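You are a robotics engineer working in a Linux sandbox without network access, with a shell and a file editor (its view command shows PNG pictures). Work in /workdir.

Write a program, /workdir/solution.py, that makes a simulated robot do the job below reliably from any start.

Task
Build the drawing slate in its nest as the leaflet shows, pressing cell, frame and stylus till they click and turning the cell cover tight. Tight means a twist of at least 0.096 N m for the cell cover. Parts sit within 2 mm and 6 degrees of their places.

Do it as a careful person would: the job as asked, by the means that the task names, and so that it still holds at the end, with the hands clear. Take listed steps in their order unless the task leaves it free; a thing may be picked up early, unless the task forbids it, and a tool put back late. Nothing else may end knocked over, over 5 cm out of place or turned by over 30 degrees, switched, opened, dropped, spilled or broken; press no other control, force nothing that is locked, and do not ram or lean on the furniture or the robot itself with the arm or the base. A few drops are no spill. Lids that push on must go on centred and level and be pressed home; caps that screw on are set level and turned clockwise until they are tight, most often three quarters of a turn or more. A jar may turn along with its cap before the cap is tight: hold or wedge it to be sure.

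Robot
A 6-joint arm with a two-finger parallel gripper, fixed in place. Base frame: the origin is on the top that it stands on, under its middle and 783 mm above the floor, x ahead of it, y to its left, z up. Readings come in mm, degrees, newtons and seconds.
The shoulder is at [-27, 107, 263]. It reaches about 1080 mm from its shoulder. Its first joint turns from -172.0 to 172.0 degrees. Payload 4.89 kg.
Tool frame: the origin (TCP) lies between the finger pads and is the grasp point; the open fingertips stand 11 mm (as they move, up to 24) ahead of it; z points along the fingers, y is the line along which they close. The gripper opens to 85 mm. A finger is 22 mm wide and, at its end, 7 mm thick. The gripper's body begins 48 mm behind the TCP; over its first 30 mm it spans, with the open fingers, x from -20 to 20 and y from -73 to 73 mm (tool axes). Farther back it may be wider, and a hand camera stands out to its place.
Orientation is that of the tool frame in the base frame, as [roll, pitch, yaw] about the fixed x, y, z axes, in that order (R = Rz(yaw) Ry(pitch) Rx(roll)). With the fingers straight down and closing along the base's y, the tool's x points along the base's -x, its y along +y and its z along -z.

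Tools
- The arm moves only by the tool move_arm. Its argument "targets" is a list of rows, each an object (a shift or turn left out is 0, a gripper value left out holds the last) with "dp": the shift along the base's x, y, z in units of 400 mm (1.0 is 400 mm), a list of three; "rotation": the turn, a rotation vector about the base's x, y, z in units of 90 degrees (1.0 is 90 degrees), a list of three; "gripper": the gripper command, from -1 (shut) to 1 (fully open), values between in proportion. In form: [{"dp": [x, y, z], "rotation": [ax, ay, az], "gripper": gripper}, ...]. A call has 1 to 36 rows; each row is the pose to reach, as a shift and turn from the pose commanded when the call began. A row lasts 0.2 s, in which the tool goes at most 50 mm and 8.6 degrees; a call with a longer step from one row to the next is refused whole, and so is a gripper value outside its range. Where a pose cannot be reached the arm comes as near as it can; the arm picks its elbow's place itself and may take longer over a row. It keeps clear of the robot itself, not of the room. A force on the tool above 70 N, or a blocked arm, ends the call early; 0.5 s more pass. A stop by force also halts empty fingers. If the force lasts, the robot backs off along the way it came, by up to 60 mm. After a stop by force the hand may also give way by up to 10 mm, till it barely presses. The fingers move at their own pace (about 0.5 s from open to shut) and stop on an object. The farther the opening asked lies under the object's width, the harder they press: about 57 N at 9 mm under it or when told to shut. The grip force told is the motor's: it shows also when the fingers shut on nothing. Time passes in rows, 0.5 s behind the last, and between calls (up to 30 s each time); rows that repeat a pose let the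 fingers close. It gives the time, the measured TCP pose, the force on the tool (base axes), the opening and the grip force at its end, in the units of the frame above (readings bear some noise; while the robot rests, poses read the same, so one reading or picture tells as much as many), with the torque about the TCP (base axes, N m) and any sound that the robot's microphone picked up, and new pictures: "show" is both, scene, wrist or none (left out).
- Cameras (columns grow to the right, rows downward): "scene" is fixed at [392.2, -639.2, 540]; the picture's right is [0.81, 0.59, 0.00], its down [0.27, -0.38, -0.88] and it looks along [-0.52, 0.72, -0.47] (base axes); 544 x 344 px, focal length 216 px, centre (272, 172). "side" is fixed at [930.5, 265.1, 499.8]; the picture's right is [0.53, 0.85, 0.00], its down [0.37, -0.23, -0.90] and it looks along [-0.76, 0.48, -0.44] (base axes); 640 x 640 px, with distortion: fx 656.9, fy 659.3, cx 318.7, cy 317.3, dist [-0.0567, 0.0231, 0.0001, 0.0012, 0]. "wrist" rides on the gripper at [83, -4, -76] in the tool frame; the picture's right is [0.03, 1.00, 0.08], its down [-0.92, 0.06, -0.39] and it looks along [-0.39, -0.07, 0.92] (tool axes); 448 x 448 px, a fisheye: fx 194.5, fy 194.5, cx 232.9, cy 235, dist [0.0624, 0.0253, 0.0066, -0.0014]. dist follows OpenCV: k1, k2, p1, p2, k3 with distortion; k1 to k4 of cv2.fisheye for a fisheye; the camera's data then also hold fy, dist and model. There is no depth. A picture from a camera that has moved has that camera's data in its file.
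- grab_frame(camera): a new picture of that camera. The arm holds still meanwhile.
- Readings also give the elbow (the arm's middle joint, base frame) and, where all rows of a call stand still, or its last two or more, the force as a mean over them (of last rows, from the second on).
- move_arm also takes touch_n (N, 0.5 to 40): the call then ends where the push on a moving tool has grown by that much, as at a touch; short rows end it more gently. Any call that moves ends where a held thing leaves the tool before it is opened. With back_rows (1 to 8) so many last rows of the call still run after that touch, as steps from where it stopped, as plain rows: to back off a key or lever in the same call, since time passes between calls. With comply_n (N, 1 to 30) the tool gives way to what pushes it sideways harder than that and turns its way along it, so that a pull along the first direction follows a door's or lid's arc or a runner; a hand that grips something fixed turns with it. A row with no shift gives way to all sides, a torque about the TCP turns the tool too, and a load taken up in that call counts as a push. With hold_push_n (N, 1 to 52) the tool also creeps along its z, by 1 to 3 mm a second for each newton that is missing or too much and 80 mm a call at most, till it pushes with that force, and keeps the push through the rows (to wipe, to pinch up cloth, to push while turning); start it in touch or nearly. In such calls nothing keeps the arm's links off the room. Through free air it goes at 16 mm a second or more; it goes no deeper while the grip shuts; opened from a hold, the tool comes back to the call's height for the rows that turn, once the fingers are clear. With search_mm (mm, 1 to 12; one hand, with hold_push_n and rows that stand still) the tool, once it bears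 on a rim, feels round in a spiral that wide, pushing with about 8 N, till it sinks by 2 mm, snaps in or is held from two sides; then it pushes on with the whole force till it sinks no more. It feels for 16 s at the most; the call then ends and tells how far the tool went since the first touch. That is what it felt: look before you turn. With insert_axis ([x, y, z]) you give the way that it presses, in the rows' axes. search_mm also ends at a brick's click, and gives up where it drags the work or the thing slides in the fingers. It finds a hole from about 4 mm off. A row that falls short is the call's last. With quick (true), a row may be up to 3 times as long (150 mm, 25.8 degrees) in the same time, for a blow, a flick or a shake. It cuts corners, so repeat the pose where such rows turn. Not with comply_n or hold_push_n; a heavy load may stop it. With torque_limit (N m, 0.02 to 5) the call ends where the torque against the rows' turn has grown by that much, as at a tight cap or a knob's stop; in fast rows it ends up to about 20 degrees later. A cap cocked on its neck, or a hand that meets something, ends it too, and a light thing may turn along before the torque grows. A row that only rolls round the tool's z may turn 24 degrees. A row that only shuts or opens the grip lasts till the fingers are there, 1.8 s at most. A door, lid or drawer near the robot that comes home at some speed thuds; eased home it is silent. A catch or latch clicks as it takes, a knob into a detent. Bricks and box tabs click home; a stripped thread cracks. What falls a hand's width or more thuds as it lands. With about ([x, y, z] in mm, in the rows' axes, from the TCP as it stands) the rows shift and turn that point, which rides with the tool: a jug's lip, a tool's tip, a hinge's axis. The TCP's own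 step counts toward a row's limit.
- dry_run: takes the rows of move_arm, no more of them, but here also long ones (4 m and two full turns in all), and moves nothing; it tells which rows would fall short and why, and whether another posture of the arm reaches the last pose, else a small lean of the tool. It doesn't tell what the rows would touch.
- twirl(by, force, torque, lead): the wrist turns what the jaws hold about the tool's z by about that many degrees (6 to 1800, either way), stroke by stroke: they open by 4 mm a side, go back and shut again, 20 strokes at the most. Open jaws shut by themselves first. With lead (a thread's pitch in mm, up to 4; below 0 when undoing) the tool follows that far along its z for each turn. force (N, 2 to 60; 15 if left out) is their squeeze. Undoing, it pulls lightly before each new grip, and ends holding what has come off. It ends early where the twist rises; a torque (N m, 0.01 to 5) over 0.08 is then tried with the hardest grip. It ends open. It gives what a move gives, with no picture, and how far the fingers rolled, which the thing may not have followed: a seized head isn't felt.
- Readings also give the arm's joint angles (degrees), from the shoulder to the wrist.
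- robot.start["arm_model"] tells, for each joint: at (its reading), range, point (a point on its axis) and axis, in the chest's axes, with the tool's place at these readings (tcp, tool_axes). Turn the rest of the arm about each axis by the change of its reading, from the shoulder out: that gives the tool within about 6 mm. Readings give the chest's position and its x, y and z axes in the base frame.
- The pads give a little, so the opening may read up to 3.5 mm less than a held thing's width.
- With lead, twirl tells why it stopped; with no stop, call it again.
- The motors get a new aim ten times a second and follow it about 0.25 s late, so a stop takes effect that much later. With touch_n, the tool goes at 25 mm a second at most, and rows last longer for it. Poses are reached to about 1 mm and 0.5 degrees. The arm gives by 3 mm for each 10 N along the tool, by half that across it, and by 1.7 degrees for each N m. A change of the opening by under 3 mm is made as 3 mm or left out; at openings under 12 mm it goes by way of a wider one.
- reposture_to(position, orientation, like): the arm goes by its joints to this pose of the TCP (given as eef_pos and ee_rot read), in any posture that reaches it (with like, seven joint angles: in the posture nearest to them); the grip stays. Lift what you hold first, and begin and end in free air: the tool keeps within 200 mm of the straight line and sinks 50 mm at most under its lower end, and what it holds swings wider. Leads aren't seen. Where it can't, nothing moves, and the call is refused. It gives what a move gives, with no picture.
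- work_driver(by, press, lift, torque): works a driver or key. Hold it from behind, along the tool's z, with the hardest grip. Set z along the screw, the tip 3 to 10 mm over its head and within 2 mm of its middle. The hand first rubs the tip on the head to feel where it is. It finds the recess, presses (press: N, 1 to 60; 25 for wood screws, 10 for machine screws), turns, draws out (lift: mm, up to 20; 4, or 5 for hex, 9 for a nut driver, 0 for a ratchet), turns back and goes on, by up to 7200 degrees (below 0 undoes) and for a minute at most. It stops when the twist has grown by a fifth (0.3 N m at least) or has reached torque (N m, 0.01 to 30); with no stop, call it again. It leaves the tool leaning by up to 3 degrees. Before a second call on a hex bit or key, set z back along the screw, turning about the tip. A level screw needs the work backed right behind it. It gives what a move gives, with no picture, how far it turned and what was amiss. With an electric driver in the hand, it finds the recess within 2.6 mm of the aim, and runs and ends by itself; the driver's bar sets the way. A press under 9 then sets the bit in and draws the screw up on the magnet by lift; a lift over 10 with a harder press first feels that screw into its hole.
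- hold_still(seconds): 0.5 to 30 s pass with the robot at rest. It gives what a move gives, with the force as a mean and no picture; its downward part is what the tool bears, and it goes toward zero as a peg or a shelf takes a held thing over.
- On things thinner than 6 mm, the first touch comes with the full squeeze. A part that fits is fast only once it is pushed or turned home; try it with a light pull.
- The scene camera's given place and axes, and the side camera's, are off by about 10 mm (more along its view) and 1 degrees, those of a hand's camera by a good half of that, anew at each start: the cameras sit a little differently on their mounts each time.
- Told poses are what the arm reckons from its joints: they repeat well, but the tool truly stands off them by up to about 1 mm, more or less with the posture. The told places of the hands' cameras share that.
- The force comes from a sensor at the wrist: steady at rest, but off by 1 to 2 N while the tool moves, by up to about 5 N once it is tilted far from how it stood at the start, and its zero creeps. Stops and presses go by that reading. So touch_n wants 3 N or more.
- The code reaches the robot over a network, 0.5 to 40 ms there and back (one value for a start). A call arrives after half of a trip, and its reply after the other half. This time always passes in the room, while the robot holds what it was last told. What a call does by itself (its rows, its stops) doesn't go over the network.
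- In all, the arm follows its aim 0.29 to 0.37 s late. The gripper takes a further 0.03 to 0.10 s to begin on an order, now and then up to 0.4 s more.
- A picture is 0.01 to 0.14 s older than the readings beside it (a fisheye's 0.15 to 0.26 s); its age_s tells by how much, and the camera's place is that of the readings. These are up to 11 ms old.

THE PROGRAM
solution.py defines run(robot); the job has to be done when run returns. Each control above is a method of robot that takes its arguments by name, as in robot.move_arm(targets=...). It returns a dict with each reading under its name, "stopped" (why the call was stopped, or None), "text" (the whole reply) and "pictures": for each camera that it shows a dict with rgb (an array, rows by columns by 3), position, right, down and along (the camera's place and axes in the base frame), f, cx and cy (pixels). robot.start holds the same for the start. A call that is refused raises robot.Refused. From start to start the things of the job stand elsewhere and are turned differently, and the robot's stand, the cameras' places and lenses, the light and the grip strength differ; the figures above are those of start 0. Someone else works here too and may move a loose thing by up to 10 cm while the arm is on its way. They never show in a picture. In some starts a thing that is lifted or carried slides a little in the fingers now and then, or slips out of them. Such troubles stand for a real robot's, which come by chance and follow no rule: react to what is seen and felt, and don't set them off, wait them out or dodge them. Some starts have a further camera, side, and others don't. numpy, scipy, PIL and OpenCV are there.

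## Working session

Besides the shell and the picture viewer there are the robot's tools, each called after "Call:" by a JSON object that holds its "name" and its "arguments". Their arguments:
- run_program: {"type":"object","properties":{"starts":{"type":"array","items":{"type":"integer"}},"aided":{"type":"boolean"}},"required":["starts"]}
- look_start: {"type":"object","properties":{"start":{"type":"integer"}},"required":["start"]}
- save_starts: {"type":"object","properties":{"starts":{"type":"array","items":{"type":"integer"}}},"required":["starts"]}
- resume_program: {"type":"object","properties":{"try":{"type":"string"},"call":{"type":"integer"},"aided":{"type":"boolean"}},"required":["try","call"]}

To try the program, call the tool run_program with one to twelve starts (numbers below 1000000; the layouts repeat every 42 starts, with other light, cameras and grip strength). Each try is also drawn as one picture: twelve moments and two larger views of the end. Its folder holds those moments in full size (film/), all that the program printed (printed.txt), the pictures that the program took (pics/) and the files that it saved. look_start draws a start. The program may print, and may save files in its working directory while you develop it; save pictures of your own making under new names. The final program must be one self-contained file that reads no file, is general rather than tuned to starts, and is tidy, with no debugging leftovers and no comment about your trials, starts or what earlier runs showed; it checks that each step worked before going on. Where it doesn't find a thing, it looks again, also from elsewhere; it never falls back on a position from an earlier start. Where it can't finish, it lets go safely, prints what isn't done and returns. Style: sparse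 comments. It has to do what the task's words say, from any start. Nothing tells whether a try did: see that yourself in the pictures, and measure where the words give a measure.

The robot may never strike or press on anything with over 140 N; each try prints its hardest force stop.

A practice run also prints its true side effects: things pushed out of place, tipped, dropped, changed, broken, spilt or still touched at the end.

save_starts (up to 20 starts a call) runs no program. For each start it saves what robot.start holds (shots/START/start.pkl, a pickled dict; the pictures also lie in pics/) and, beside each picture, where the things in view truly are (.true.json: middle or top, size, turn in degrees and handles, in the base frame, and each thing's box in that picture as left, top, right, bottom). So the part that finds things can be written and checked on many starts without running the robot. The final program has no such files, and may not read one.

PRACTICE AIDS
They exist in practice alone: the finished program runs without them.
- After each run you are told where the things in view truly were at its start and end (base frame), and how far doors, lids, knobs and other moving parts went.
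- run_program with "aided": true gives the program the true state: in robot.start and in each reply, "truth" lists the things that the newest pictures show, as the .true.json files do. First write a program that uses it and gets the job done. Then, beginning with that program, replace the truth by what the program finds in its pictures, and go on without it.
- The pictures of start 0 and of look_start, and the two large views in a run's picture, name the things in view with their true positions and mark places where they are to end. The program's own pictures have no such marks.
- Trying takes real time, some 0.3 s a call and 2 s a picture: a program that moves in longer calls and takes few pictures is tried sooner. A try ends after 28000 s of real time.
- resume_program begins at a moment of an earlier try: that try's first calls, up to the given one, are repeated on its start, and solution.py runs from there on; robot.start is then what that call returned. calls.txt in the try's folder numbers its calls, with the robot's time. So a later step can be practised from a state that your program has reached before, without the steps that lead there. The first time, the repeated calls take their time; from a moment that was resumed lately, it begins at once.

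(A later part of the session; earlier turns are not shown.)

```bash
cd /workdir && cat src/d2_job.py
```

```text
# ---------------------------------------------------------------- choosing a grip

@dataclass
class Move:
    """A way to take a part to a goal; hold is the tool's pose in the part's frame."""
    cost: float
    hold: Pose
    width: float
    spare: float
    goal: Pose = None


def holds(part, leans):
    asides = (0, -5, 5, -10, 10) if part.name == "slider" else (0, -6, 6) if not part.period else (0,)
    for grip, flip, lean, aside in itertools.product(part.grips, (0, 180), leans, asides):
        shift = np.clip(0.6 * lean, -8, 8) + aside
        if abs(shift) <= max(8, asides[-1]):
            R = down(grip.yaw + flip) @ turn([0, lean, 0])
            rise = max(0, 11 * abs(R[2, 0]) - 0.6)
            middle = grip.at + rise * UP + shift * down(grip.yaw + flip)[:, 0]
            lost = max(0, rise - shift * R[2, 0])
            cost = grip.cost + abs(lean) / 2 + 1.5 * abs(shift) + 2 * abs(aside)
            cost += 6 * lost + 20 * max(0, lost - grip.spare)
            yield Move(cost, Pose(middle - R[:, 2] * tip_length(grip.width), R), grip.width, max(0, grip.spare - lost))


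@lru_cache
def finger_points(width, play):
    """The undersides of the fingers as they close on that width from so much farther out."""
    reach = np.arange(0.5, play + 17, 1.3)
    rise = np.interp(reach - play, (7, 7.1, 13, 17), (0, 3.5, 7, 25))
    return np.array([(x, side * (width / 2 + y), tip_length(width) - z)
                     for x in np.linspace(-11, 11, 15) for side in (-1, 1) for y, z in zip(reach, rise)])


def clutter(view, tool, width):
    """How uneven the picture is where the fingers would come down."""
    steps = []
    for side in (-1, 1):
        spots = corners(np.linspace(-12, 12, 13), side * (width / 2 + np.linspace(3, 13, 6)), [tip_length(width)])
        colours = view.sample(view.project(tool(spots))).reshape(13, 6, 3)
        steps += [norm(np.diff(colours, axis=axis), axis=-1).ravel() for axis in (0, 1)]
    return np.clip(np.concatenate(steps) / 30 - 0.5, 0, 1).mean()


# ---------------------------------------------------------------- the job

@dataclass
class Step:
    name: str
    carrier: str   # the part that its seat is on
    seat: tuple
    depth: float   # the height from which it enters the seat
    slack: float   # how far above the seat it may be let go
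    top: float     # the height at which the fingers feel it
    clicks: bool = False


STEPS = [Step("magnet", "back", (-40, 0, FLOOR), 3, 4, 5),
         Step("magnet", "back", (4, 0, FLOOR), 3, 4, 5),
         Step("board", "back", (53, 0, 7.1), 5.6, 2.7, 4.6),
         Step("cell", "board", (0, 15.5, 1.6), 3, 5.6, 3.2, True),
         Step("slider", "back", (16, -37.8, FLOOR), 8, 3.5, 17),
         Step("key", "board", (0, -18.2, 1.6), 4, 2.0, 12.6),
         Step("screen", "back", (-18, 0, 8.9), 5, 1.8, 4),
         Step("frame", "back", (0, 0, 9.5), 11, 3.6, 6.7, True),
         Step("cover", "frame", (53, 15.5, 4.6), 4, 4.0, 13.6),
         Step("stylus", "frame", (-18, 36, 7.7), 7, 4.0, 8, True)]
TIGHT = 1.5 * 0.096  # N m, with a margin for the sensor
POKES = [(0, 0), (1.2, 0), (-1.2, 0), (0, 1.1), (0, -1.1), (2.5, 0), (-2.5, 0)]


class Job:
    def __init__(self, robot):
        self.arm = Arm(robot)
        self.bench, self.taken_from, self.blocked = None, None, []
        self.todo, self.done = list(STEPS), []

    def build(self):
        self.bench = Bench(self.arm)
        for _ in range(len(STEPS) + 6):
            self.bench.seated.append(self.install(self.todo[0]))
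            self.done.append(self.todo.pop(0))
            if not self.todo or self.todo[0].name in ("screen", "frame"):
                self.review()
            if not self.todo:
                return
        raise Missing("parts keep leaving their seats")

    def seat(self, step):
        bench = self.bench
        carrier = next((seen.pose for seen in bench.seated if seen.part.name == step.carrier), bench.slate)
        return carrier @ Pose(np.multiply(step.seat, bench.scale))

    def review(self):
        """Takes up again the steps of loose-fitting parts that are no longer seen in their seats."""
        bench = self.bench
        view = bench.look_at(bench.slate([30, -20, 0]), 55)
        for step, seen in list(zip(self.done, bench.seated)):
            if step.name in ("magnet", "slider", "key", "screen") and seen.bareness(view) > 0.2:
                LOG("TROUBLE", step.name, "gone from its seat", seen.bareness(view))
                self.done.remove(step)
                bench.seated.remove(seen)
                bench.leads[step.name].insert(0, seen)
                self.todo = sorted(self.todo + [step], key=STEPS.index)

    def install(self, step):
        """Gets a part home, whatever comes between; gives it as it then sits."""
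        goal, trouble = self.seat(step), "it could not be held the right way"
        self.arm.sounds, self.regrips, self.doubts, self.threaded = "", 0, 0, False
        for _ in range(14):
            try:
                if self.bring(step, goal):
                    self.doubts += 1
                    seen = self.finish(step, goal)
                    self.bench.leads[step.name].pop(0)
                    return replace(seen, pose=spun(seen.pose.yaw, [*seen.pose.p[:2], goal.p[2]]))
            except Trouble as error:
                LOG("TROUBLE", step.name, str(error)[:150])
                trouble = error
                self.bench.strayed.add(step.name)
                self.let_go()
        raise Missing(f"the {step.name} would not go in: {trouble}")

    def bring(self, step, goal):
        """Puts the part on its seat, or else makes one move toward that; tells which."""
        seen = self.lead = self.uncovered(step.name)
        may_be_upturned = step.name in self.bench.strayed & {"cell", "cover"} and not self.caught(step)
        if may_be_upturned and max(unevenness(view, seen.pose) for view in seen.views) < 0.035:
            self.turn_over(seen)
            return False
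        if self.on_seat(step, seen, goal) and (self.doubts < 2 or self.caught(step)):
            return True
        self.doubts = 0
        if seen.part.body:
            self.stand_up(seen)
            return False

        def seating(seen):
            goals = [(0, goal @ spun(yaw)) for yaw in range(0, 360, seen.part.period or 15)]
            part = replace(seen.part, grips=[grip for grip in seen.part.grips if grip.seats])
            most_lean = 6 if step.name in ("magnet", "cell") else 30
            return self.choose(replace(seen, part=part), goals, most_lean, max(0.0, step.slack - 1.2))
        move = seating(seen)
        if move.cost > 30:
            stops = [(extra + 10 + 25 * self.regrips + seating(Sighting(seen.part, pose)).cost, pose)
                     for extra, pose in self.stops(seen)]
            detour = self.choose(seen, stops)
            if detour.cost <= move.cost:
                self.regrips += 1
                self.shelve(seen, detour)
                return False
        self.pick(seen, move)
        self.insert(seen.part, move, step)
        return True

    def uncovered(self, name):
        """Finds a part, first moving away what lies on it."""
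        bench = self.bench
        seen = bench.find(name)
        for other in bench.others(seen):
            if other.part.name in ("frame", "stylus") and other.distance(seen.outline, 2) < 4:
                other = bench.find(other.part.name)
                if other.distance(seen.outline, 2) < -3:
                    self.shelve(other, self.choose(other, self.clearings(other, (0, -20, 20))))
                    return bench.find(name)
        return seen

    def rest(self, yaw, ahead=0.0):
        """A bare spot on the back's floor, or later on the screen, for changing the grip."""
        place = (-18, 0, 12.9) if any(step.name == "screen" for step in self.done) else (-18, 24, FLOOR)
        return self.bench.slate @ spun(yaw, np.multiply(place, self.bench.scale) + [0, ahead, 0])

    def stops(self, seen):
        """Where a part may be set down on its way, to be taken anew, each with its cost."""
        if seen.part.size[0] < 22:
            return [(0, self.rest(yaw)) for yaw in range(0, 360, 30)]
        turns = [(10, seen.pose @ spun(yaw)) for yaw in (-25, -15, 15, 25) if seen.part.period]
        return turns + [(cost + 30, pose) for cost, pose in self.clearings(seen, (-60, -35, 35, 60))[:12]]

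    def clearings(self, seen, turns):
        """Places beside the nest to set a part down, the nearer and roomier the cheaper."""
        bench, goals = self.bench, []
        for x, y, yaw in itertools.product(range(-420, -130, 12), range(-150, 90, 12), turns):
            there = Sighting(seen.part, spun(seen.pose.yaw + yaw, bench.slate([x, y, 8])))
            outline = there.outline
            room = min([other.distance(outline, 2) for other in bench.others(seen)]
                       + [there.distance(other.pose.p, 2) for other in bench.others(seen)]
                       + [-box_distance(bench.slate.inv()(outline)[:, :2] - [-300, -30], [200, 175]).max()])
            goals.append((norm(there.pose.p - seen.pose.p) / 10 + 3 * max(0, 20 - room), there.pose))
        return sorted(goals, key=lambda goal: goal[0])[:40]

    def choose(self, seen, goals, most_lean=42, drop=0.0):
        """The best grip that serves both where the part lies and so far above one of the goals."""
        arm, depths = self.arm, self.bench.relief(seen)

        def cost_at(tool, width, play, spare):
            cost = arm.strain(tool, width + 4 * play, (0, 35))
            if cost == np.inf or depths(tool(arm.underside))[1] > -3:
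                return np.inf
            deep = depths(tool(finger_points(width, play)))
            cost += np.interp(deep, (0, spare, spare + 1, spare + 10), (0, 3 * spare, 40, 70)) @ (1, 0.25)
            return cost if deep[0] < 16 else np.inf
        moves = list(holds(seen.part, range(-most_lean, most_lean + 1, 6)))
        for move in moves:
            tool = seen.pose @ move.hold
            move.cost += cost_at(tool, move.width, 4, move.spare)
            if move.cost < np.inf and seen.views:
                move.cost += 40 * clutter(seen.views[0], tool, move.width)
                failed = [q for q in self.blocked if norm(q.p - tool.p) < 7 and abs(q.R[:, 1] @ tool.R[:, 1]) > 0.8]
                move.cost += 25 * len(failed)
        best = replace(moves[0], cost=np.inf)
        for move in sorted(moves, key=lambda move: move.cost):
            for extra, goal in goals:
                if move.cost + extra + 1 < best.cost:
                    cost = move.cost + extra + cost_at(goal.shifted(drop * UP) @ move.hold, move.width, 2.5, 0.6)
                    if cost < best.cost:
                        best = replace(move, cost=cost, goal=goal)
        return best

    def pick(self, seen, move):
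        """Takes a part, and corrects the move's hold to how it truly sits in the fingers."""
        arm, part, pose = self.arm, seen.part, seen.pose
        if not move.goal:
            raise Missing(f"the {part.name} is out of reach")
        LOG("choose", move.cost, move.width, move.hold.p, "lean", 180 - move.hold.tilt, "yaw", wrap((move.goal @ move.hold).yaw + 180 - self.bench.slate.yaw))
        lowest = move.hold(corners((-11, 11), [0], [tip_length(move.width)]))[:, 2].min()
        across = (pose @ move.hold).R[:, 1]
        above, up = part.size[2] - lowest + 5 + pose.tilt / 6, unit(UP - across * across[2])
        arm.travel((pose @ move.hold).shifted((above + 6) * up), self.bench.level, move.width + 16)
        views = seen.views + [arm.look()]
        pose, match = refine(views, part.shape, pose, (1, 1, pose.tilt > 1, 2))
        pose = levelled(part, pose)
        LOG("pre", pose.p - seen.pose.p, match, sight=Sighting(part, pose, views))
        if match[-1] < 0.2:
            raise Trouble(f"the {part.name} is no longer there")
        tool = pose @ move.hold
        arm.settle(tool.shifted(above * up), move.width + 8)
        lies_flat = part.name in self.bench.strayed and part.size[2] < 6
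        if arm.sink(tool.shifted(-2.5 * lies_flat * up), up):
            LOG("touched", (arm.pose.p - tool.p) @ up)
            if (arm.pose.p - tool.p) @ up > move.spare + 1.8:
                self.blocked.append(tool)
                raise Trouble(f"something is in the way beside the {part.name}")
            arm.push(3)
            arm.push(3, gap=move.width - 4)
        else:
            arm.jaws(move.width - 4)
        off = tool.inv()(arm.pose.p) * [1, 0, 1]
        LOG("grip", off, arm.gap - move.width, arm.reply["grasp_force"], shot=1)
        if abs(arm.gap - move.width) > 2.5:
            self.blocked.append(tool)
            raise Trouble(f"the {part.name} was not gripped")
        move.hold, self.taken_from = move.hold @ Pose(off), arm.pose
        body = corners((-0.5, 0, 0.5), (-0.5, 0, 0.5), [0.5]) * part.size
        arm.load = np.c_[move.hold.inv()(body), np.zeros(len(body))]
        self.lead = seen
        arm.through([arm.aim.shifted(12 * up)], step=5)

    def insert(self, part, move, step):
        """Lowers the held part into its seat, feeling about for it if need be, and lets go."""
        arm, tool = self.arm, move.goal @ move.hold
        above = step.depth + 6
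        arm.travel(tool.shifted((above + 5) * UP), self.bench.level + (15 if part.name == "frame" else 0))
        LOG("carried", arm.gap - move.width, shot=1)

        def poke(x, y):
            arm.settle(tool.shifted(tool.R @ [x, y, 0] * [1, 1, 0] + above * UP))
            slid = sag(arm.look(), part, arm.pose @ move.hold.inv())
            arm.feel(above + 3, 1.0)
            LOG("poke", x, y, tool.inv()(arm.pose.p), "slid", slid)
            return arm.pose.p[2] - tool.p[2] - slid
        heights = []
        for x, y in POKES:
            heights.append(poke(x, y))
            if heights[-1] < step.slack or min(heights) < min(max(heights), step.depth) - 1.3:
                break
        deepest = np.argmin(heights + 0.15 * np.arange(len(heights)))
        if heights[-1] > step.slack and deepest < len(heights) - 1:
            poke(*POKES[deepest])
        self.release(move)

    def release(self, move):
        arm = self.arm
        arm.jaws(move.width + 5)
        self.lead.pose, self.taken_from, arm.load = move.goal, None, arm.load[:0]
        arm.through([arm.aim.shifted(16 * UP)], step=5)

    def shelve(self, seen, move):
        """Sets a part down for the while."""
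        self.pick(seen, move)
        self.arm.travel((move.goal @ move.hold).shifted(12 * UP), self.bench.level + 15)
        self.arm.feel(32, 1.5)
        LOG("shelved", self.arm.pose.p - (move.goal @ move.hold).p, shot=1)
        self.release(move)

    def stand_up(self, seen):
        """Lays a fallen key or slider on the bare spot with its top to the front, or tips it upright from there."""
        bench, part, pose = self.bench, seen.part, seen.pose
        resting = norm(pose.p - self.rest(0).p) < 6
        views = seen.views
        if resting:
            views = [bench.look_at(pose.p, 36, yaws=[yaw]) for yaw in range(-100, 101, 20)]
        votes = [chamfer_vote(view, part, refine([view], part.shape, pose, (1, 0, 0, 2))[0]) for view in views]
        LOG("votes", np.array(votes), sight=Sighting(part, pose, views))
        if sum(votes) < 0:
            pose = seen.pose = pose @ spun(180)
        body = pose @ part.body
        way = heading(body.R[:, 2])
        if not resting or abs(wrap(way - bench.slate.yaw + 90)) > 25:
            yaws = 0, -15, 15, -60, 60, -120, 120, 180
            goals = [(abs(yaw) / 2, self.rest(yaw - 90 + pose.yaw - way)) for yaw in yaws]
            return self.shelve(seen, self.choose(seen, goals))
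        length, width = bench.parts[part.name].size[2], abs(np.cross(UP, part.body.R[:, 2])) @ part.size
        self.tip(seen, way, pose.p + (min(12.3, 0.83 * length) - length / 2) * body.R[:, 2] + 0.3 * UP, width, body.p)

    def turn_over(self, seen):
        """Lays an upturned cell or cover aslant on a seated part, or tips it past its balance from there."""
        slate, R, cell = self.bench.slate, seen.pose.R, seen.part.name == "cell"
        prop = self.seat(STEPS[1])((0, 12, 5)) if cell else self.rest(0)(4.5 * UP)
        middle = seen.pose((1.6 if cell else 4.6) * UP)

        def skew(R):
            return np.hypot(*R[:2, 2]) - R[:, 2] @ slate.R[:, 1]
        if apart(middle, prop) > (4 if cell else 10) or skew(R) > 0.15:
            turns = turn(np.outer(range(0, 360, 15), UP)) @ R
            return self.shelve(seen, self.choose(seen, [(150 * skew(R), Pose(prop, R)) for R in turns]))
        corner = [*middle[:2], max(self.rest(0).p[2] + 0.8, middle[2] - 6)] + slate.R[:, 1]
        foot = middle + slate.R @ [0, 14, 6]
        self.tip(seen, slate.yaw - 90, corner, seen.part.size[0], foot, 90 if seen.pose.tilt > 14 else 102)

    def tip(self, seen, way, corner, width, foot, angle=90):
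        """Pinches a part with the fingers' corners, raises the side that points that way, and sets it on its foot."""
        R = down(way) @ turn([0, 55, 0])
        tool = Pose(corner + R @ [11, 0, -tip_length(width)], R)
        turned = Pose(self.rest(0, 6).p, down(self.bench.slate.yaw + 90) @ turn([0, 55 - angle, 0]) @ R.T) @ Pose(-foot)
        self.shelve(seen, Move(0, seen.pose.inv() @ tool, width, 1.5, turned @ seen.pose))

    def finish(self, step, goal):
        """Checks by eye that the part is on its seat, drives it home, and checks by touch that it is down."""
        seen = self.check(step, goal)
        if not seen:
            raise Trouble(f"the {step.name} is off its seat")
        home = Pose([*seen.pose.p[:2], goal.p[2]], goal.R)
        if step.name == "cover":
            self.tighten(home.p, seen.pose.yaw)
        self.press(step, home)
        if step.name in ("board", "frame"):
            seen = self.check(step, goal) or seen
        return seen

    def caught(self, step):
        """Whether the part has clicked or threaded in, and so is not to be pulled off again."""
        return self.threaded or step.clicks and "snap" in self.arm.sounds

    def on_seat(self, step, seen, goal):
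        """Whether a part lies on its seat, as far as the eye can tell."""
        off, period = goal.inv() @ seen.pose, seen.part.period
        LOG("CHECK", step.name, off.p, off.yaw, off.tilt) if norm(off.p) < 20 else 0
        if self.caught(step):
            return norm(off.p[:2]) < 5
        askew = seen.part.body or off.tilt > 15 or period and abs(wrap(off.yaw, period)) > 5.5
        return not askew and norm(off.p[:2]) < 2.6 and -3.5 < off.p[2] < step.depth + 1.5

    def check(self, step, goal):
        seen = self.bench.inspect(self.bench.parts[step.name].seated(), goal.p, goal)
        return seen if seen and self.on_seat(step, seen, goal) else None

    def press(self, step, goal):
        arm, k = self.arm, self.bench.scale
        gap, x, y = np.multiply({"frame": (64, -6, 0), "board": (0, 0, -18.2)}.get(step.name, (0, 0, 0)), k)
        top = goal([x, y, step.top * k])
        over = top + (tip_length(gap) + 8) * UP
        tools = [Pose(over, down(goal.yaw + yaw)) for yaw in range(0, 360, 180 if gap else 5)]
        tool = min(tools, key=lambda q: (arm.strain(q, gap, (-8, 16)), -arm.clearance(q, gap)))
        arm.travel(tool, self.bench.level, gap)
        arm.feel(11)
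        arm.push(3)
        LOG("press", step.name, arm.tip - top[2])
        if step.name == "magnet" and arm.tip > top[2] + 1.1:
            arm.push(9, search_mm=2.5)
        for force in (8, 14, 20, 27, 34, 42, 50) if step.clicks else ():
            if "snap" not in arm.sounds:
                arm.push(force, **({"search_mm": 2.5} if (step.name, force) == ("cell", 34) else {}))
                LOG("push", force, arm.tip - top[2], arm.sounds)
        for _ in range(1 + step.clicks):
            arm.push(3)
        height = arm.tip - top[2]
        LOG("HEIGHT", step.name, height, arm.sounds)
        arm.shift(12 * UP)
        if abs(height) > 1.2 or step.clicks and "snap" not in arm.sounds and height > 0.6:
            self.doubts += not step.clicks
            raise Trouble(f"the {step.name} is not down on its seat")

    def arc(self, axis):
        """The poses of a clockwise stroke about the cover, leaning as far as the leaflet makes it needful."""
        arm, arcs = self.arm, []
        for lean in (0, -3, -6, -9, -12, -16, 5):
            R = down(arm.bearing(axis)) @ turn([0, lean, 0])
            hold = Pose((6.8 * self.bench.scale + 10 * abs(R[2, 0])) * UP - R[:, 2] * tip_length(15), R)
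            poses = [spun(yaw, axis) @ hold for yaw in np.arange(150, -151, -1.5)]
            for allowed, run in itertools.groupby(poses, lambda q: arm.allows(q, 30, (0, 12))):
                run = list(run)
                spare = max(0, len(run) - 125) // 2
                arcs.append((allowed * min(len(run), 90) - abs(lean), run[spare:spare + 125]))
        return max(arcs, key=lambda arc: arc[0])[1]

    def tighten(self, axis, fin):
        """Turns the cover by the faces or the ends of its fin, stroke by stroke, till it is tight."""
        arm, arc = self.arm, self.arc(axis)
        for count in range(12):
            stroke = list(itertools.dropwhile(lambda q: abs(wrap(q.yaw - fin, 90)) > 0.8, arc))
            if len(stroke) < 6:
                raise Missing("there is no room to turn the cover")
            width = self.bench.scale * (4.7 if abs(wrap(stroke[0].yaw - fin, 180)) < 45 else 25)
            arm.travel(stroke[0].shifted(12 * UP), -np.inf if count else self.bench.level, width + 9)
            arm.settle(arm.aim)
            if arm.feel(min(12, 10.5 + count / 2), 1.5) and arm.pose.p[2] > stroke[0].p[2] + 4:
                raise Trouble("the fingers did not get round the cover's fin")
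            zero = arm.reply["moment"][2]
            arm.jaws(width - 7)
            LOG("stroke", len(stroke), 180 - stroke[0].tilt, width, arm.gap - width, arm.reply["ft_force"], arm.reply["moment"][2] * 10, zero * 10)
            tight = self.screw(stroke[1:], zero)
            LOG("turned", wrap(stroke[0].yaw - arm.pose.yaw), arm.tip - axis[2], arm.reply["moment"][2] * 10, arm.sounds)
            fin += arm.pose.yaw - stroke[0].yaw
            self.threaded = True
            arm.follow([arm.pose] * 2)
            arm.jaws(width + 9)
            arm.shift((stroke[0].p[2] + 12 - arm.aim.p[2]) * UP, 5)
            if tight:
                return
        raise Trouble("the cover's thread did not take")

    def screw(self, stroke, zero):
        """Runs a stroke, briskly while the cover turns freely and else step by step; tells whether it came tight."""
        arm, twists = self.arm, []
        while stroke and sum(twists[-3:]) < 3 * TIGHT:
            if len(twists) >= 3 and max(twists[-2:]) < 0.06:
                arm.push(4, stroke[:1] * 2 + stroke[:-1:2] + stroke[-1:], torque_limit=0.1)
                reached = np.argmin([abs(wrap(q.yaw - arm.pose.yaw)) for q in stroke])
                stroke, twists = stroke[reached + 1:], []
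                LOG("brisk", len(stroke), arm.reply["moment"][2] * 10)
            else:
                q = stroke.pop(0)
                arm.follow([Pose([*q.p[:2], arm.aim.p[2]], q.R)] * 3)
                twists.append(arm.reply["moment"][2] - zero)
                LOG("twist", twists[-1] * 10)
                if twists[-1] > 2 * TIGHT:
                    return True
        return sum(twists[-3:]) >= 3 * TIGHT

    def let_go(self):
        """Puts back what is held, opens the fingers and lifts them clear."""
        arm = self.arm
        if self.taken_from:
            if "left the tool" in arm.reply["text"] or arm.reply["grasp_force"] < 3:
                self.lead.pose = Pose([*arm.pose.p[:2], self.bench.slate.p[2]])
            else:
                with suppress(Trouble):
                    arm.travel(self.taken_from.shifted(8 * UP), self.bench.level)
                arm.feel(arm.tip - self.bench.slate.p[2] + 10, 1.5)
        self.taken_from, arm.load = None, arm.load[:0]
        arm.jaws(arm.gap + 6)
        if self.bench:
            arm.shift(max(0.0, self.bench.level - arm.pose.p[2]) * UP, 8)

    def withdraw(self):
        with suppress(Trouble):
            self.let_go()
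            if self.bench:
                self.bench.look_at(self.bench.slate([-60, -20, 0]), 140)


def run(robot):
    job = Job(robot)
    try:
        job.build()
    except Exception as error:
        print(f"Stopped: {error}. Not done: {', '.join(step.name for step in job.todo) or 'the last check'}.")
    job.withdraw()
```

```bash
cd /workdir && cat src/d1_bench.py src/c_arm.py
```

```text
# ---------------------------------------------------------------- the bench and where things are on it

HAND_YAWS = range(-165, 166, 15)


def box_distance(points, half):
    """Signed distance from a box about the origin."""
    beyond = abs(points) - half
    return norm(np.maximum(beyond, 0), axis=-1) + np.minimum(beyond.max(-1), 0)


@dataclass(eq=False)
class Sighting:
    part: Part
    pose: Pose
    views: list = None

    def distance(self, points, axes=3):
        half = self.part.size / 2
        return box_distance((self.pose.inv()(points) - half * UP)[..., :axes], half[:axes]).min()

    @property
    def outline(self):
        return self.pose(self.part.shape.edges[::3, 0])

    def bareness(self, view):
        """The share of its top's place where the blue back, the green board or a dark hole shows instead."""
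        spots = np.vstack([circle(20) * size / 20 for size in (0.2, 0.4, 0.55)])
        red, green, blue = view.sample(view.project(self.pose(np.c_[spots, np.ones(len(spots))] * self.part.size))).T
        return np.mean((np.maximum(green, blue) > 1.15 * red + 3) | (red < 110 * bool(self.part.colour)))


class Bench:
    """Finds the nest, the leaflet and the loose parts with the hand camera."""

    def __init__(self, arm):
        self.arm = arm
        self.leads, self.seated, self.posts, self.strayed, self.surveys = {}, [], [], set(), 0
        self.slate = self.find_nest()
        arm.room, arm.exits = self.room_unseen, self.exits
        views = self.study_nest()
        self.parts = make_parts(self.scale)
        self.survey(views)

    @property
    def level(self):
        return self.slate.p[2] + 60

    def find_nest(self):
        arm = self.arm
        ahead = arm.bearing(arm.pose.p)
        for bearing in np.clip(ahead + np.array([0, 40, -40, 80, -80]), -165, 165):
            over = arm.shoulder * [1, 1, 0] + turn([0, 0, bearing]) @ [560, arm.offset, 330]
            with suppress(Trouble):
                arm.travel(Pose(over, down(bearing) @ turn([0, -15, 0])), 330)
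                slate = spot_nest(arm.look())
                if slate:
                    return slate
        raise Trouble("the nest was not found")

    def room_unseen(self, points):
        """Distance from all the space beyond the nest's far end, where the leaflet stands."""
        x, y, z = self.slate.inv()(points).T
        return np.max([95 - x, (0.5 * z - 110 - y) * 0.89, z - 285], 0)

    def exits(self, point):
        """Places to back away to from the leaflet."""
        x, y, z = self.slate.inv()(point)
        return list(self.slate([(min(x, -50), y, z), (-100, -140, z), (x - 40, min(y, -190), z)]))

    def study_nest(self):
        arm = self.arm

        def view(x, y, height, yaw):
            R = down(self.slate.yaw + yaw)
            pose = Pose(self.slate([x, y, height]) - R @ arm.eye * [1, 1, 0], R)
            arm.travel(pose.shifted(min(0, arm.clearance(pose, 85)) * self.slate.R[:, 0]), self.level + 10, 85)
            return arm.look()
        views = [view(-40, -10, 120, 0)]
        arm.balance, self.slate = white_balance(views[0]), spot_nest(views[0]) or self.slate
        views += [view(0, 30, 60, -90), view(-60, 0, 60, 0), view(0, -30, 60, 90)]
        self.slate, k, _ = calibrate(views, self.slate)
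        arm.travel(Pose(self.slate([-18 * k, 26 * k, 46]), down(self.slate.yaw)), self.level, 0)
        if not arm.feel(42, 1.8):
            raise Trouble("the slate's back was not felt where it was seen")
        arm.push(3)
        rise = arm.tip - FLOOR * k - self.slate.p[2]
        self.slate, arm.mount.p = self.slate.shifted(rise * UP), arm.mount.p + rise * views[0].told.R[2]
        views += [view(-28, 78, 42, -70), view(-45, 0, 42, 0), view(-28, -78, 42, 70)]
        self.slate, self.scale, match = calibrate(views, self.slate, level_known=True)
        if match < 0.3:
            raise Trouble("the slate's back was not made out")
        return views

    def look_at(self, point, height, above=1.0, yaws=HAND_YAWS):
        """A picture with the camera (1) or the fingers (0) above a point, as nearly as the room allows."""
        arm, options = self.arm, []
        bearing = arm.bearing(point)
        out, side, _ = turn([0, 0, bearing]).T
        for yaw, lean, short in itertools.product(yaws, (0, 10, 20, 30), (0, 25, -40, 60, -100, 120)):
            R = turn(-lean * side) @ down(bearing + yaw)
            over = point - short * out - R @ (above * arm.eye + (1 - above) * 30 * UP)
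            pose = Pose([*over[:2], self.slate.p[2] + height], R)
            cost = lean / 3 + abs(short) / 3 + norm(turn_of(R @ arm.aim.R.T)) / 60 + arm.strain(pose, 85)
            options.append((cost, pose))
        for cost, pose in sorted(options, key=lambda option: option[0])[:60:12]:
            if cost < np.inf:
                with suppress(Trouble):
                    arm.travel(pose, self.level, 85)
                    return arm.look()
        raise Trouble("a place could not be looked at")

    def survey(self, nest_views=()):
        """Looks the bench over and notes where each part may be; each round looks from other places."""
        step = np.array([-45, 35, 0]) * (0, 1, -1)[self.surveys % 3]
        self.surveys += 1
        views = []
        for place in ((-10, 30), (-190, 30), (-350, 20), (-330, -140), (-130, -150), (20, -160), (170, -180)):
            with suppress(Trouble):
                views.append(self.look_at(self.slate([*place, 0] + step), 115))
        if nest_views:
            beyond = [self.slate @ spun(yaw, (118, -85, -8)) for yaw in range(-8, 9, 2)]
            corner, _ = search([*nest_views, *views], LEAFLET, beyond, 30, 2)
            self.to_leaflet = (corner @ Pose(R=turn([-28, 0, 0]))).inv()
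            self.arm.room = lambda points: box_distance(self.to_leaflet(points) - [230, 2, 160], [230, 5, 165])
        for name, part in self.parts.items():
            hits = [(score - apart(pose.p, view.pose.p) / 2500, pose) for view in views if self.wanted(name)
                    for guise in self.looks(name) for score, pose in spot(view, guise, self.slate.p[2], self.free)]
            self.leads[name] = []
            for _, pose in sorted(hits, key=lambda hit: -hit[0]):
                if all(norm(pose.p - lead.pose.p) > 25 for lead in self.leads[name]):
                    self.leads[name].append(Sighting(part, pose))
            del self.leads[name][5:]

    def wanted(self, name):
        return (2 if name == "magnet" else 1) - sum(seen.part.name == name for seen in self.seated)

    def looks(self, name):
        return [self.parts[name]] + (guises(self.parts[name]) if name in self.strayed else [])

    def others(self, seen):
        """The other loose parts, each where it most likely lies."""
        return [lead for name, leads in self.leads.items() for lead in leads[name == seen.part.name:self.wanted(name)]]

    def free(self, part, eye, points):
        """Where a loose part may be seen: not in the leaflet's drawings, on the belt, or in what only looks like it."""
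        a, b = self.to_leaflet(eye), self.to_leaflet(points)
        crossing = a + (b - a) * a[1] / (a[1] - b[..., 1:2] + 1e-9)
        free = (a[1] * b[..., 1] > 0) | (crossing[..., 0] < 0) | (crossing[..., 2] < 0)
        eye, points = self.slate.inv()(eye), self.slate.inv()(points)

        def ground(z):
            return (eye + (points - eye) * (z - eye[2]) / (points[..., 2:] - eye[2]))[..., :2]
        for seen in self.seated:
            if seen.part.name in ("magnet", "cell") and not part.shape.tone.any():
                top = self.slate.inv()(seen.pose(5 * UP))
                free &= norm(ground(top[2]) - top[:2], axis=-1) > seen.part.size[0] / 2 + 4
        for z in (-8, 2):
            beyond = (abs(ground(z)) - self.parts["frame"].size[:2] / 2).max(-1)
            if part.colour in (is_orange, is_glaring, is_yellow):
                free &= (beyond < 0) | (beyond > 23)
            elif part.name == "key":
                free &= beyond < 38
        return free & (points[..., 1] < 150 + part.size[0] / 2) & (points[..., 1] > -290)

    def inspect(self, part, near, seat=None):
        """Looks closely for a part about a point, or just at a seat, and measures it."""
        height = 45 + part.size[0] / 4
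        for _ in range(2):
            top = self.look_at(near, height)
            hits = []
            for level in (near[2], *(self.slate.p[2] + np.array([6, -7]))):
                hits += [(score - apart(pose.p, near) / 300, pose)
                         for score, pose in spot(top, part, level, self.free) if score > part.fair]
            if part.name == "magnet":
                cell = self.parts["cell"]
                crosses = [pose.p for score, pose in spot(top, cell, near[2], self.free) if score > cell.fair + 0.05]
                hits = [hit for hit in hits if all(apart(hit[1].p, p) > 12 for p in crosses)]
            if seat:
                hits = [hit for hit in hits if apart(hit[1].p, seat.p) < 25] or [(0, seat)]
            if not hits:
                return None
            rough = max(hits, key=lambda hit: hit[0])[1]
            near, off = rough.p, apart(rough.p, near)
            if off < 25:
                break
        views = [top, self.look_at(near, height, above=0)]
        posture, pose, match = measure(views, part, rough)
        if match.min() < 0.45 and match.max() > part.sure:
            now = heading(-self.arm.pose.R[:, 0]) - self.arm.bearing(near)
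            with suppress(Trouble):
                views.append(self.look_at(near, height, 0, [yaw for yaw in HAND_YAWS if abs(wrap(yaw - now)) > 65]))
                posture, pose, match = measure(views, part, rough)
        LOG("inspect", part.name, self.slate.inv()(pose.p), wrap(pose.yaw - self.slate.yaw), pose.tilt, match, bool(posture.body), sight=Sighting(posture, pose, views))
        second, best = np.sort(match)[-2:]
        credible = 0.35 * second + 0.65 * best > part.sure and second > 0.15 and pose.p[2] > self.slate.p[2] - 14
        return Sighting(posture, pose, views) if credible else None

    def find(self, name):
        for again in range(4):
            if again:
                self.survey()
            leads = self.leads[name]
            while leads:
                near = leads.pop(0).pose.p
                for seen in filter(None, (self.inspect(guise, near) for guise in self.looks(name))):
                    leads.insert(0, seen)
                    x, y, z = self.slate.inv()(seen.pose.p)
                    if (x < -110 or y < -80) and 3 < z < 8.5 and seen.pose.tilt < 3:
                        self.posts += [seen.pose(self.scale * post @ np.eye(2, 3)) for post in SUPPORTS.get(name, [])]
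                    return seen
            if again:
                self.strayed.add(name)
        raise Missing(f"the {name} was not found")

    def trays(self, seen):
        """Points of the pale parts trays that lie round a part."""
        view, level = seen.views[0], self.slate.p[2] - 2.3
        plan = Plan(view, Pose([*seen.pose.p[:2], level]), seen.part.size[0] + 70, 0.35)
        pale = np.uint8(is_grey(plan.rgb) & (plan.rgb.min(-1) > 115) & plan.clear)
        own = cv2.convexHull(np.int32(plan.cells(view.on_level(view.project(seen.outline), level))))
        cv2.polylines(cv2.fillConvexPoly(pale, own, 0), [own], True, 0, 8)
        return plan.points[cv2.morphologyEx(pale, cv2.MORPH_OPEN, disc(3)) > 0]

    def relief(self, seen):
        """All else on the bench, as a function that tells how deep points reach into it and into a margin round it."""
        k, to_map = self.scale, (self.slate @ Pose([-560, -340, 0])).inv()
        back = self.parts["frame"].size[:2]
        flats = [(outline * k, z * k) for outline, z in RELIEF] + [(oblong(*back + 40), -2), (oblong(*back + 10), 1.7)]
        flats = [self.slate(np.c_[outline, np.full(len(outline), z)]) for outline, z in flats] + self.posts
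        for thing in self.others(seen) + self.seated:
            points = thing.part.shape.edges[:, 0]
            levels = np.round(points[:, 2])
            flats += [thing.pose(points[levels == z]) + (0 if thing.views else 6) * UP for z in np.unique(levels)]
        ground = min(-2.3, to_map(seen.outline)[:, 2].min(), to_map(seen.pose.p)[2])
        heights = np.full((1200, 1900), ground, np.float32)

        def cells(points):
            x, y, _ = np.int32(2 * to_map(points).T + 0.5)
            return np.clip(y, 0, 1199), np.clip(x, 0, 1899)
        if seen.views:
            heights[cells(self.trays(seen))] = -2.3
        for flat in sorted(map(to_map, flats), key=lambda flat: flat[:, 2].max()):
            cv2.fillConvexPoly(heights, cv2.convexHull(np.int32(np.round(2 * flat[:, :2]))), flat[:, 2].max())
        heights = np.dstack([heights, cv2.dilate(heights, disc(3))])

        def depths(points):
            slope = -2 * self.arm.room(points)[:, None] - (6, 2)
            return np.maximum(slope, heights[cells(points)] - to_map(points)[:, 2:]).max(0)
        return depths


# ---------------------------------------------------------------- arm

GIVE = 0.29  # mm for each newton along the tool


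class Arm:
    """Moves the tool, keeping track of the commanded pose that the rows refer to."""

    def __init__(self, robot):
        self.robot, self.reply = robot, robot.start
        self.aim = self.pose
        self.mount, self.balance = Pose(), 1.0
        self.room = lambda points: np.full(len(points), np.inf)
        self.exits = lambda point: []
        model = robot.start["arm_model"]
        point, axis = np.array(model["point"], float), np.array(model["axis"], float)
        self.shoulder = point[0] + robot.start["chest position"]
        self.offset = (point[6] - point[0]) @ axis[1]
        self.span = sum(norm(np.cross(point[b] - point[a], axis[1])) for a, b in ((1, 3), (3, 4)))
        self.wrist = abs((point[6] - point[4]) @ axis[5])
        self.hand = abs((model["tcp"] - point[5]) @ axis[6])
        camera = robot.start["pictures"]["wrist"]
        lens = self.pose.inv() @ Pose(camera["position"], np.c_[camera["right"], camera["down"], camera["along"]])
        self.eye, housing = lens.p, lens(-14 * UP)
        self.balls = np.array([[0, 0, z, 39] for z in range(-100, -290, -20)] + [[*housing, 28], [50, 0, -105, 18]]
                              + [[-50, y, z, 11] for y in (-7, 7) for z in (-85, -97, -108)]
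                              + [[0, y, -62, 24] for y in (-15, 15)], float)
        self.underside = np.r_[lens(corners(range(-21, 22, 3), range(-21, 22, 3), [2])),
                               corners(range(-60, -35, 3), range(-15, 16, 3), [-74])]
        self.load = np.zeros((0, 4))
        self.sounds = ""

    @property
    def pose(self):
        return tool_pose(self.reply)

    @property
    def gap(self):
        return self.reply["finger_gap"]

    @property
    def tip(self):
        """Height of the fingertips' lowest corner."""
        return self.pose(corners((-11, 11), [0], [tip_length(self.gap)]))[:, 2].min()

    def bearing(self, p):
        """Angle of the first joint that brings the wrist over p."""
        v = np.asarray(p) - self.shoulder
        return heading(v) - np.degrees(np.arcsin(min(1.0, self.offset / np.hypot(*v[:2]))))

    def posture(self, pose):
        """Spare reach (mm) and the last joint's angle at a pose."""
        along = pose.R[:, 2]
        centre = pose.p - self.hand * along
        out, side, _ = turn([0, 0, self.bearing(centre)]).T
        link = unit(np.cross(along, side))
        arm = centre - self.wrist * link - self.shoulder
        roll = np.degrees(np.arctan2(np.cross(pose.R[:, 0], link) @ along, -pose.R[:, 0] @ link))
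        stretch = np.hypot(arm @ out, arm[2])
        return min(self.span - stretch, stretch - 190), roll

    def clearance(self, pose, gap):
        finger = np.linspace([0, 42 + gap / 10, -62, 23], [0, gap / 2 + 3, tip_length(gap) - 7, 13], 5)
        finger[-1, 3] = 4
        balls = np.r_[self.balls, self.load, finger, finger * [1, -1, 1, 1]]
        return np.min(self.room(pose(balls[:, :3])) - balls[:, 3]) - 5

    def strain(self, pose, gap=0.0, rises=(0,)):
        """Grows as a pose, or one so far above it, nears the arm's limits or the leaflet; infinite beyond them."""
        spare, roll = self.posture(pose)
        room = min(self.clearance(pose.shifted(rise * UP), gap) for rise in rises)
        margins = np.array([spare - 8, 168 - abs(roll), 2 * room])
        return np.inf if margins.min() < 0 else np.maximum(0, 20 - margins).sum() / 3 + abs(roll) / 60

    def allows(self, pose, gap=0.0, rises=(0,)):
        return self.strain(pose, gap, rises) < np.inf

    def line(self, a, b, step=45.0, spin=8.0):
        """Poses from a to b, rolling the way that the last joint's range permits."""
        def split(pose):
            lean = swing(-UP, pose.R[:, 2])
            roll = wrap(heading(-turn(-lean) @ pose.R[:, 0]) - self.bearing(pose.p))
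            return np.r_[pose.p, lean, roll + self.bearing(pose.p)]
        a, b = split(a), split(b)
        count = max(1, int(np.ceil(max(norm((b - a)[:3]) / step, norm((b - a)[3:]) * 1.1 / spin))))
        return [Pose(x[:3], turn(x[3:6]) @ down(x[6])) for x in np.linspace(a, b, count + 1)[1:]]

    def follow(self, poses, gap=None, **options):
        """Runs the poses as rows; tells why the arm stopped early, if it did."""
        for first in range(0, len(poses), 36):
            part = poses[first:first + 36]
            rows = [{"dp": ((q.p - self.aim.p) / 400).tolist(),
                     "rotation": (turn_of(q.R @ self.aim.R.T) / 90).tolist()} for q in part]
            if gap is not None:
                rows = [dict(row, gripper=float(np.clip(gap / 42.5 - 1, -1, 1))) for row in rows]
            try:
                self.reply = self.robot.move_arm(targets=rows, **options)
            except self.robot.Refused as refusal:
                raise Trouble(str(refusal)) from refusal
            self.sounds += str(self.reply.get("heard", ""))
            short = [line for line in self.reply["text"].splitlines() if "out of reach" in line]
            stopped = self.reply["stopped"] or " ".join(short)
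            self.aim = self.pose if stopped else part[-1]
            if "left the tool" in stopped and len(self.load):
                raise Trouble("it slipped out of the fingers")
            if stopped:
                return stopped
        return ""

    def through(self, poses, gap=None, step=45.0):
        """Moves through free air."""
        rows = [q for a, b in zip([self.aim] + poses, poses) for q in self.line(a, b, step)]
        stopped = self.follow(rows + rows[-1:] * 2, gap)
        if norm(self.pose.p - self.aim.p) > 1.3 or norm(turn_of(self.pose.R @ self.aim.R.T)) > 1:
            self.aim = self.pose
        if stopped:
            raise Trouble(stopped)

    def travel(self, goal, level, gap=None):
        """Goes up to the level, over to the goal round the leaflet, and down."""
        start, end = (q.shifted(UP * max(0.0, level - q.p[2])) for q in (self.aim, goal))
        narrow, wide = sorted((self.gap, self.gap if gap is None else gap))
        if wide > narrow + 2 and start.p[2] > self.aim.p[2] + 1:
            self.through([start])

        def margin(route, gap=narrow):
            rows = [q for a, b in zip(route, route[1:]) for q in self.line(a, b, 15, 10)]
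            return min(0.0, *(min(self.clearance(q, gap), self.posture(q)[0] - 4) for q in rows))
        if margin([start, end, goal], wide) == 0:
            return self.through([start, end, goal], gap)
        ways = [(start.p, end.p), (start.p, start.p), (end.p, end.p)]
        ways += itertools.product([start.p] + self.exits(start.p), [end.p] + self.exits(end.p))
        route = max(([start, Pose(a, start.R), Pose(b, end.R), end] for a, b in ways), key=margin)
        if margin(route + [goal]) < margin([start, start]) - 6:
            raise Trouble("there is no way for the arm")
        self.through(route, gap if gap == narrow else None)
        self.through([end, end, goal], gap)

    def settle(self, goal, gap=None):
        """Comes to a pose closely; the joints ignore tiny steps, so each try starts from a little way off."""
        for count, angle in enumerate((90, 270, 45, 225, 135, 315, 0, 180)):
            aside = goal.shifted(turn([0, 0, self.bearing(goal.p) + angle]) @ [2, 0, 3])
            self.through([aside, aside, goal], gap, 20)
            if apart(goal.p, self.pose.p) < 0.3 + 0.05 * count:
                break

    def shift(self, by, step=20.0, **options):
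        return self.follow(self.line(self.aim, self.aim.shifted(by), step), **options)

    def feel(self, depth, step=1.2, up=UP):
        """Tells whether sinking met something; the sensor is noisy on the move, so an early touch has to repeat."""
        end = self.aim.p @ up - depth
        touched = self.shift(-depth * up, step, touch_n=3.5)
        if touched and self.aim.p @ up > end + 5:
            touched = self.shift((end - self.aim.p @ up) * up, step, touch_n=3.5)
        return bool(touched)

    def sink(self, goal, up=UP):
        """Feels its way down to just the goal's height; tells whether it met something."""
        for _ in range(3):
            short = (self.pose.p - goal.p) @ up
            if short > 0.3 and self.feel(short, 1.5, up):
                return True
        return False

    def jaws(self, gap):
        self.follow([self.aim] * 3, gap)

    def push(self, force, poses=None, **options):
        """Bears down with a force; the commanded pose then lies deeper than the tool by the arm's give."""
        stopped = self.follow(poses or [self.aim] * 6, hold_push_n=force, **options)
        along = self.aim.R[:, 2]
        unloaded = self.pose.p - GIVE * np.array(self.reply["ft_force"])
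        self.aim = self.aim.shifted(along * ((unloaded - self.aim.p) @ along))
        return stopped

    def look(self):
        picture = self.robot.grab_frame(camera="wrist")["pictures"]["wrist"]
        return View(picture, self.pose, self.gap, self.mount, self.balance)
```

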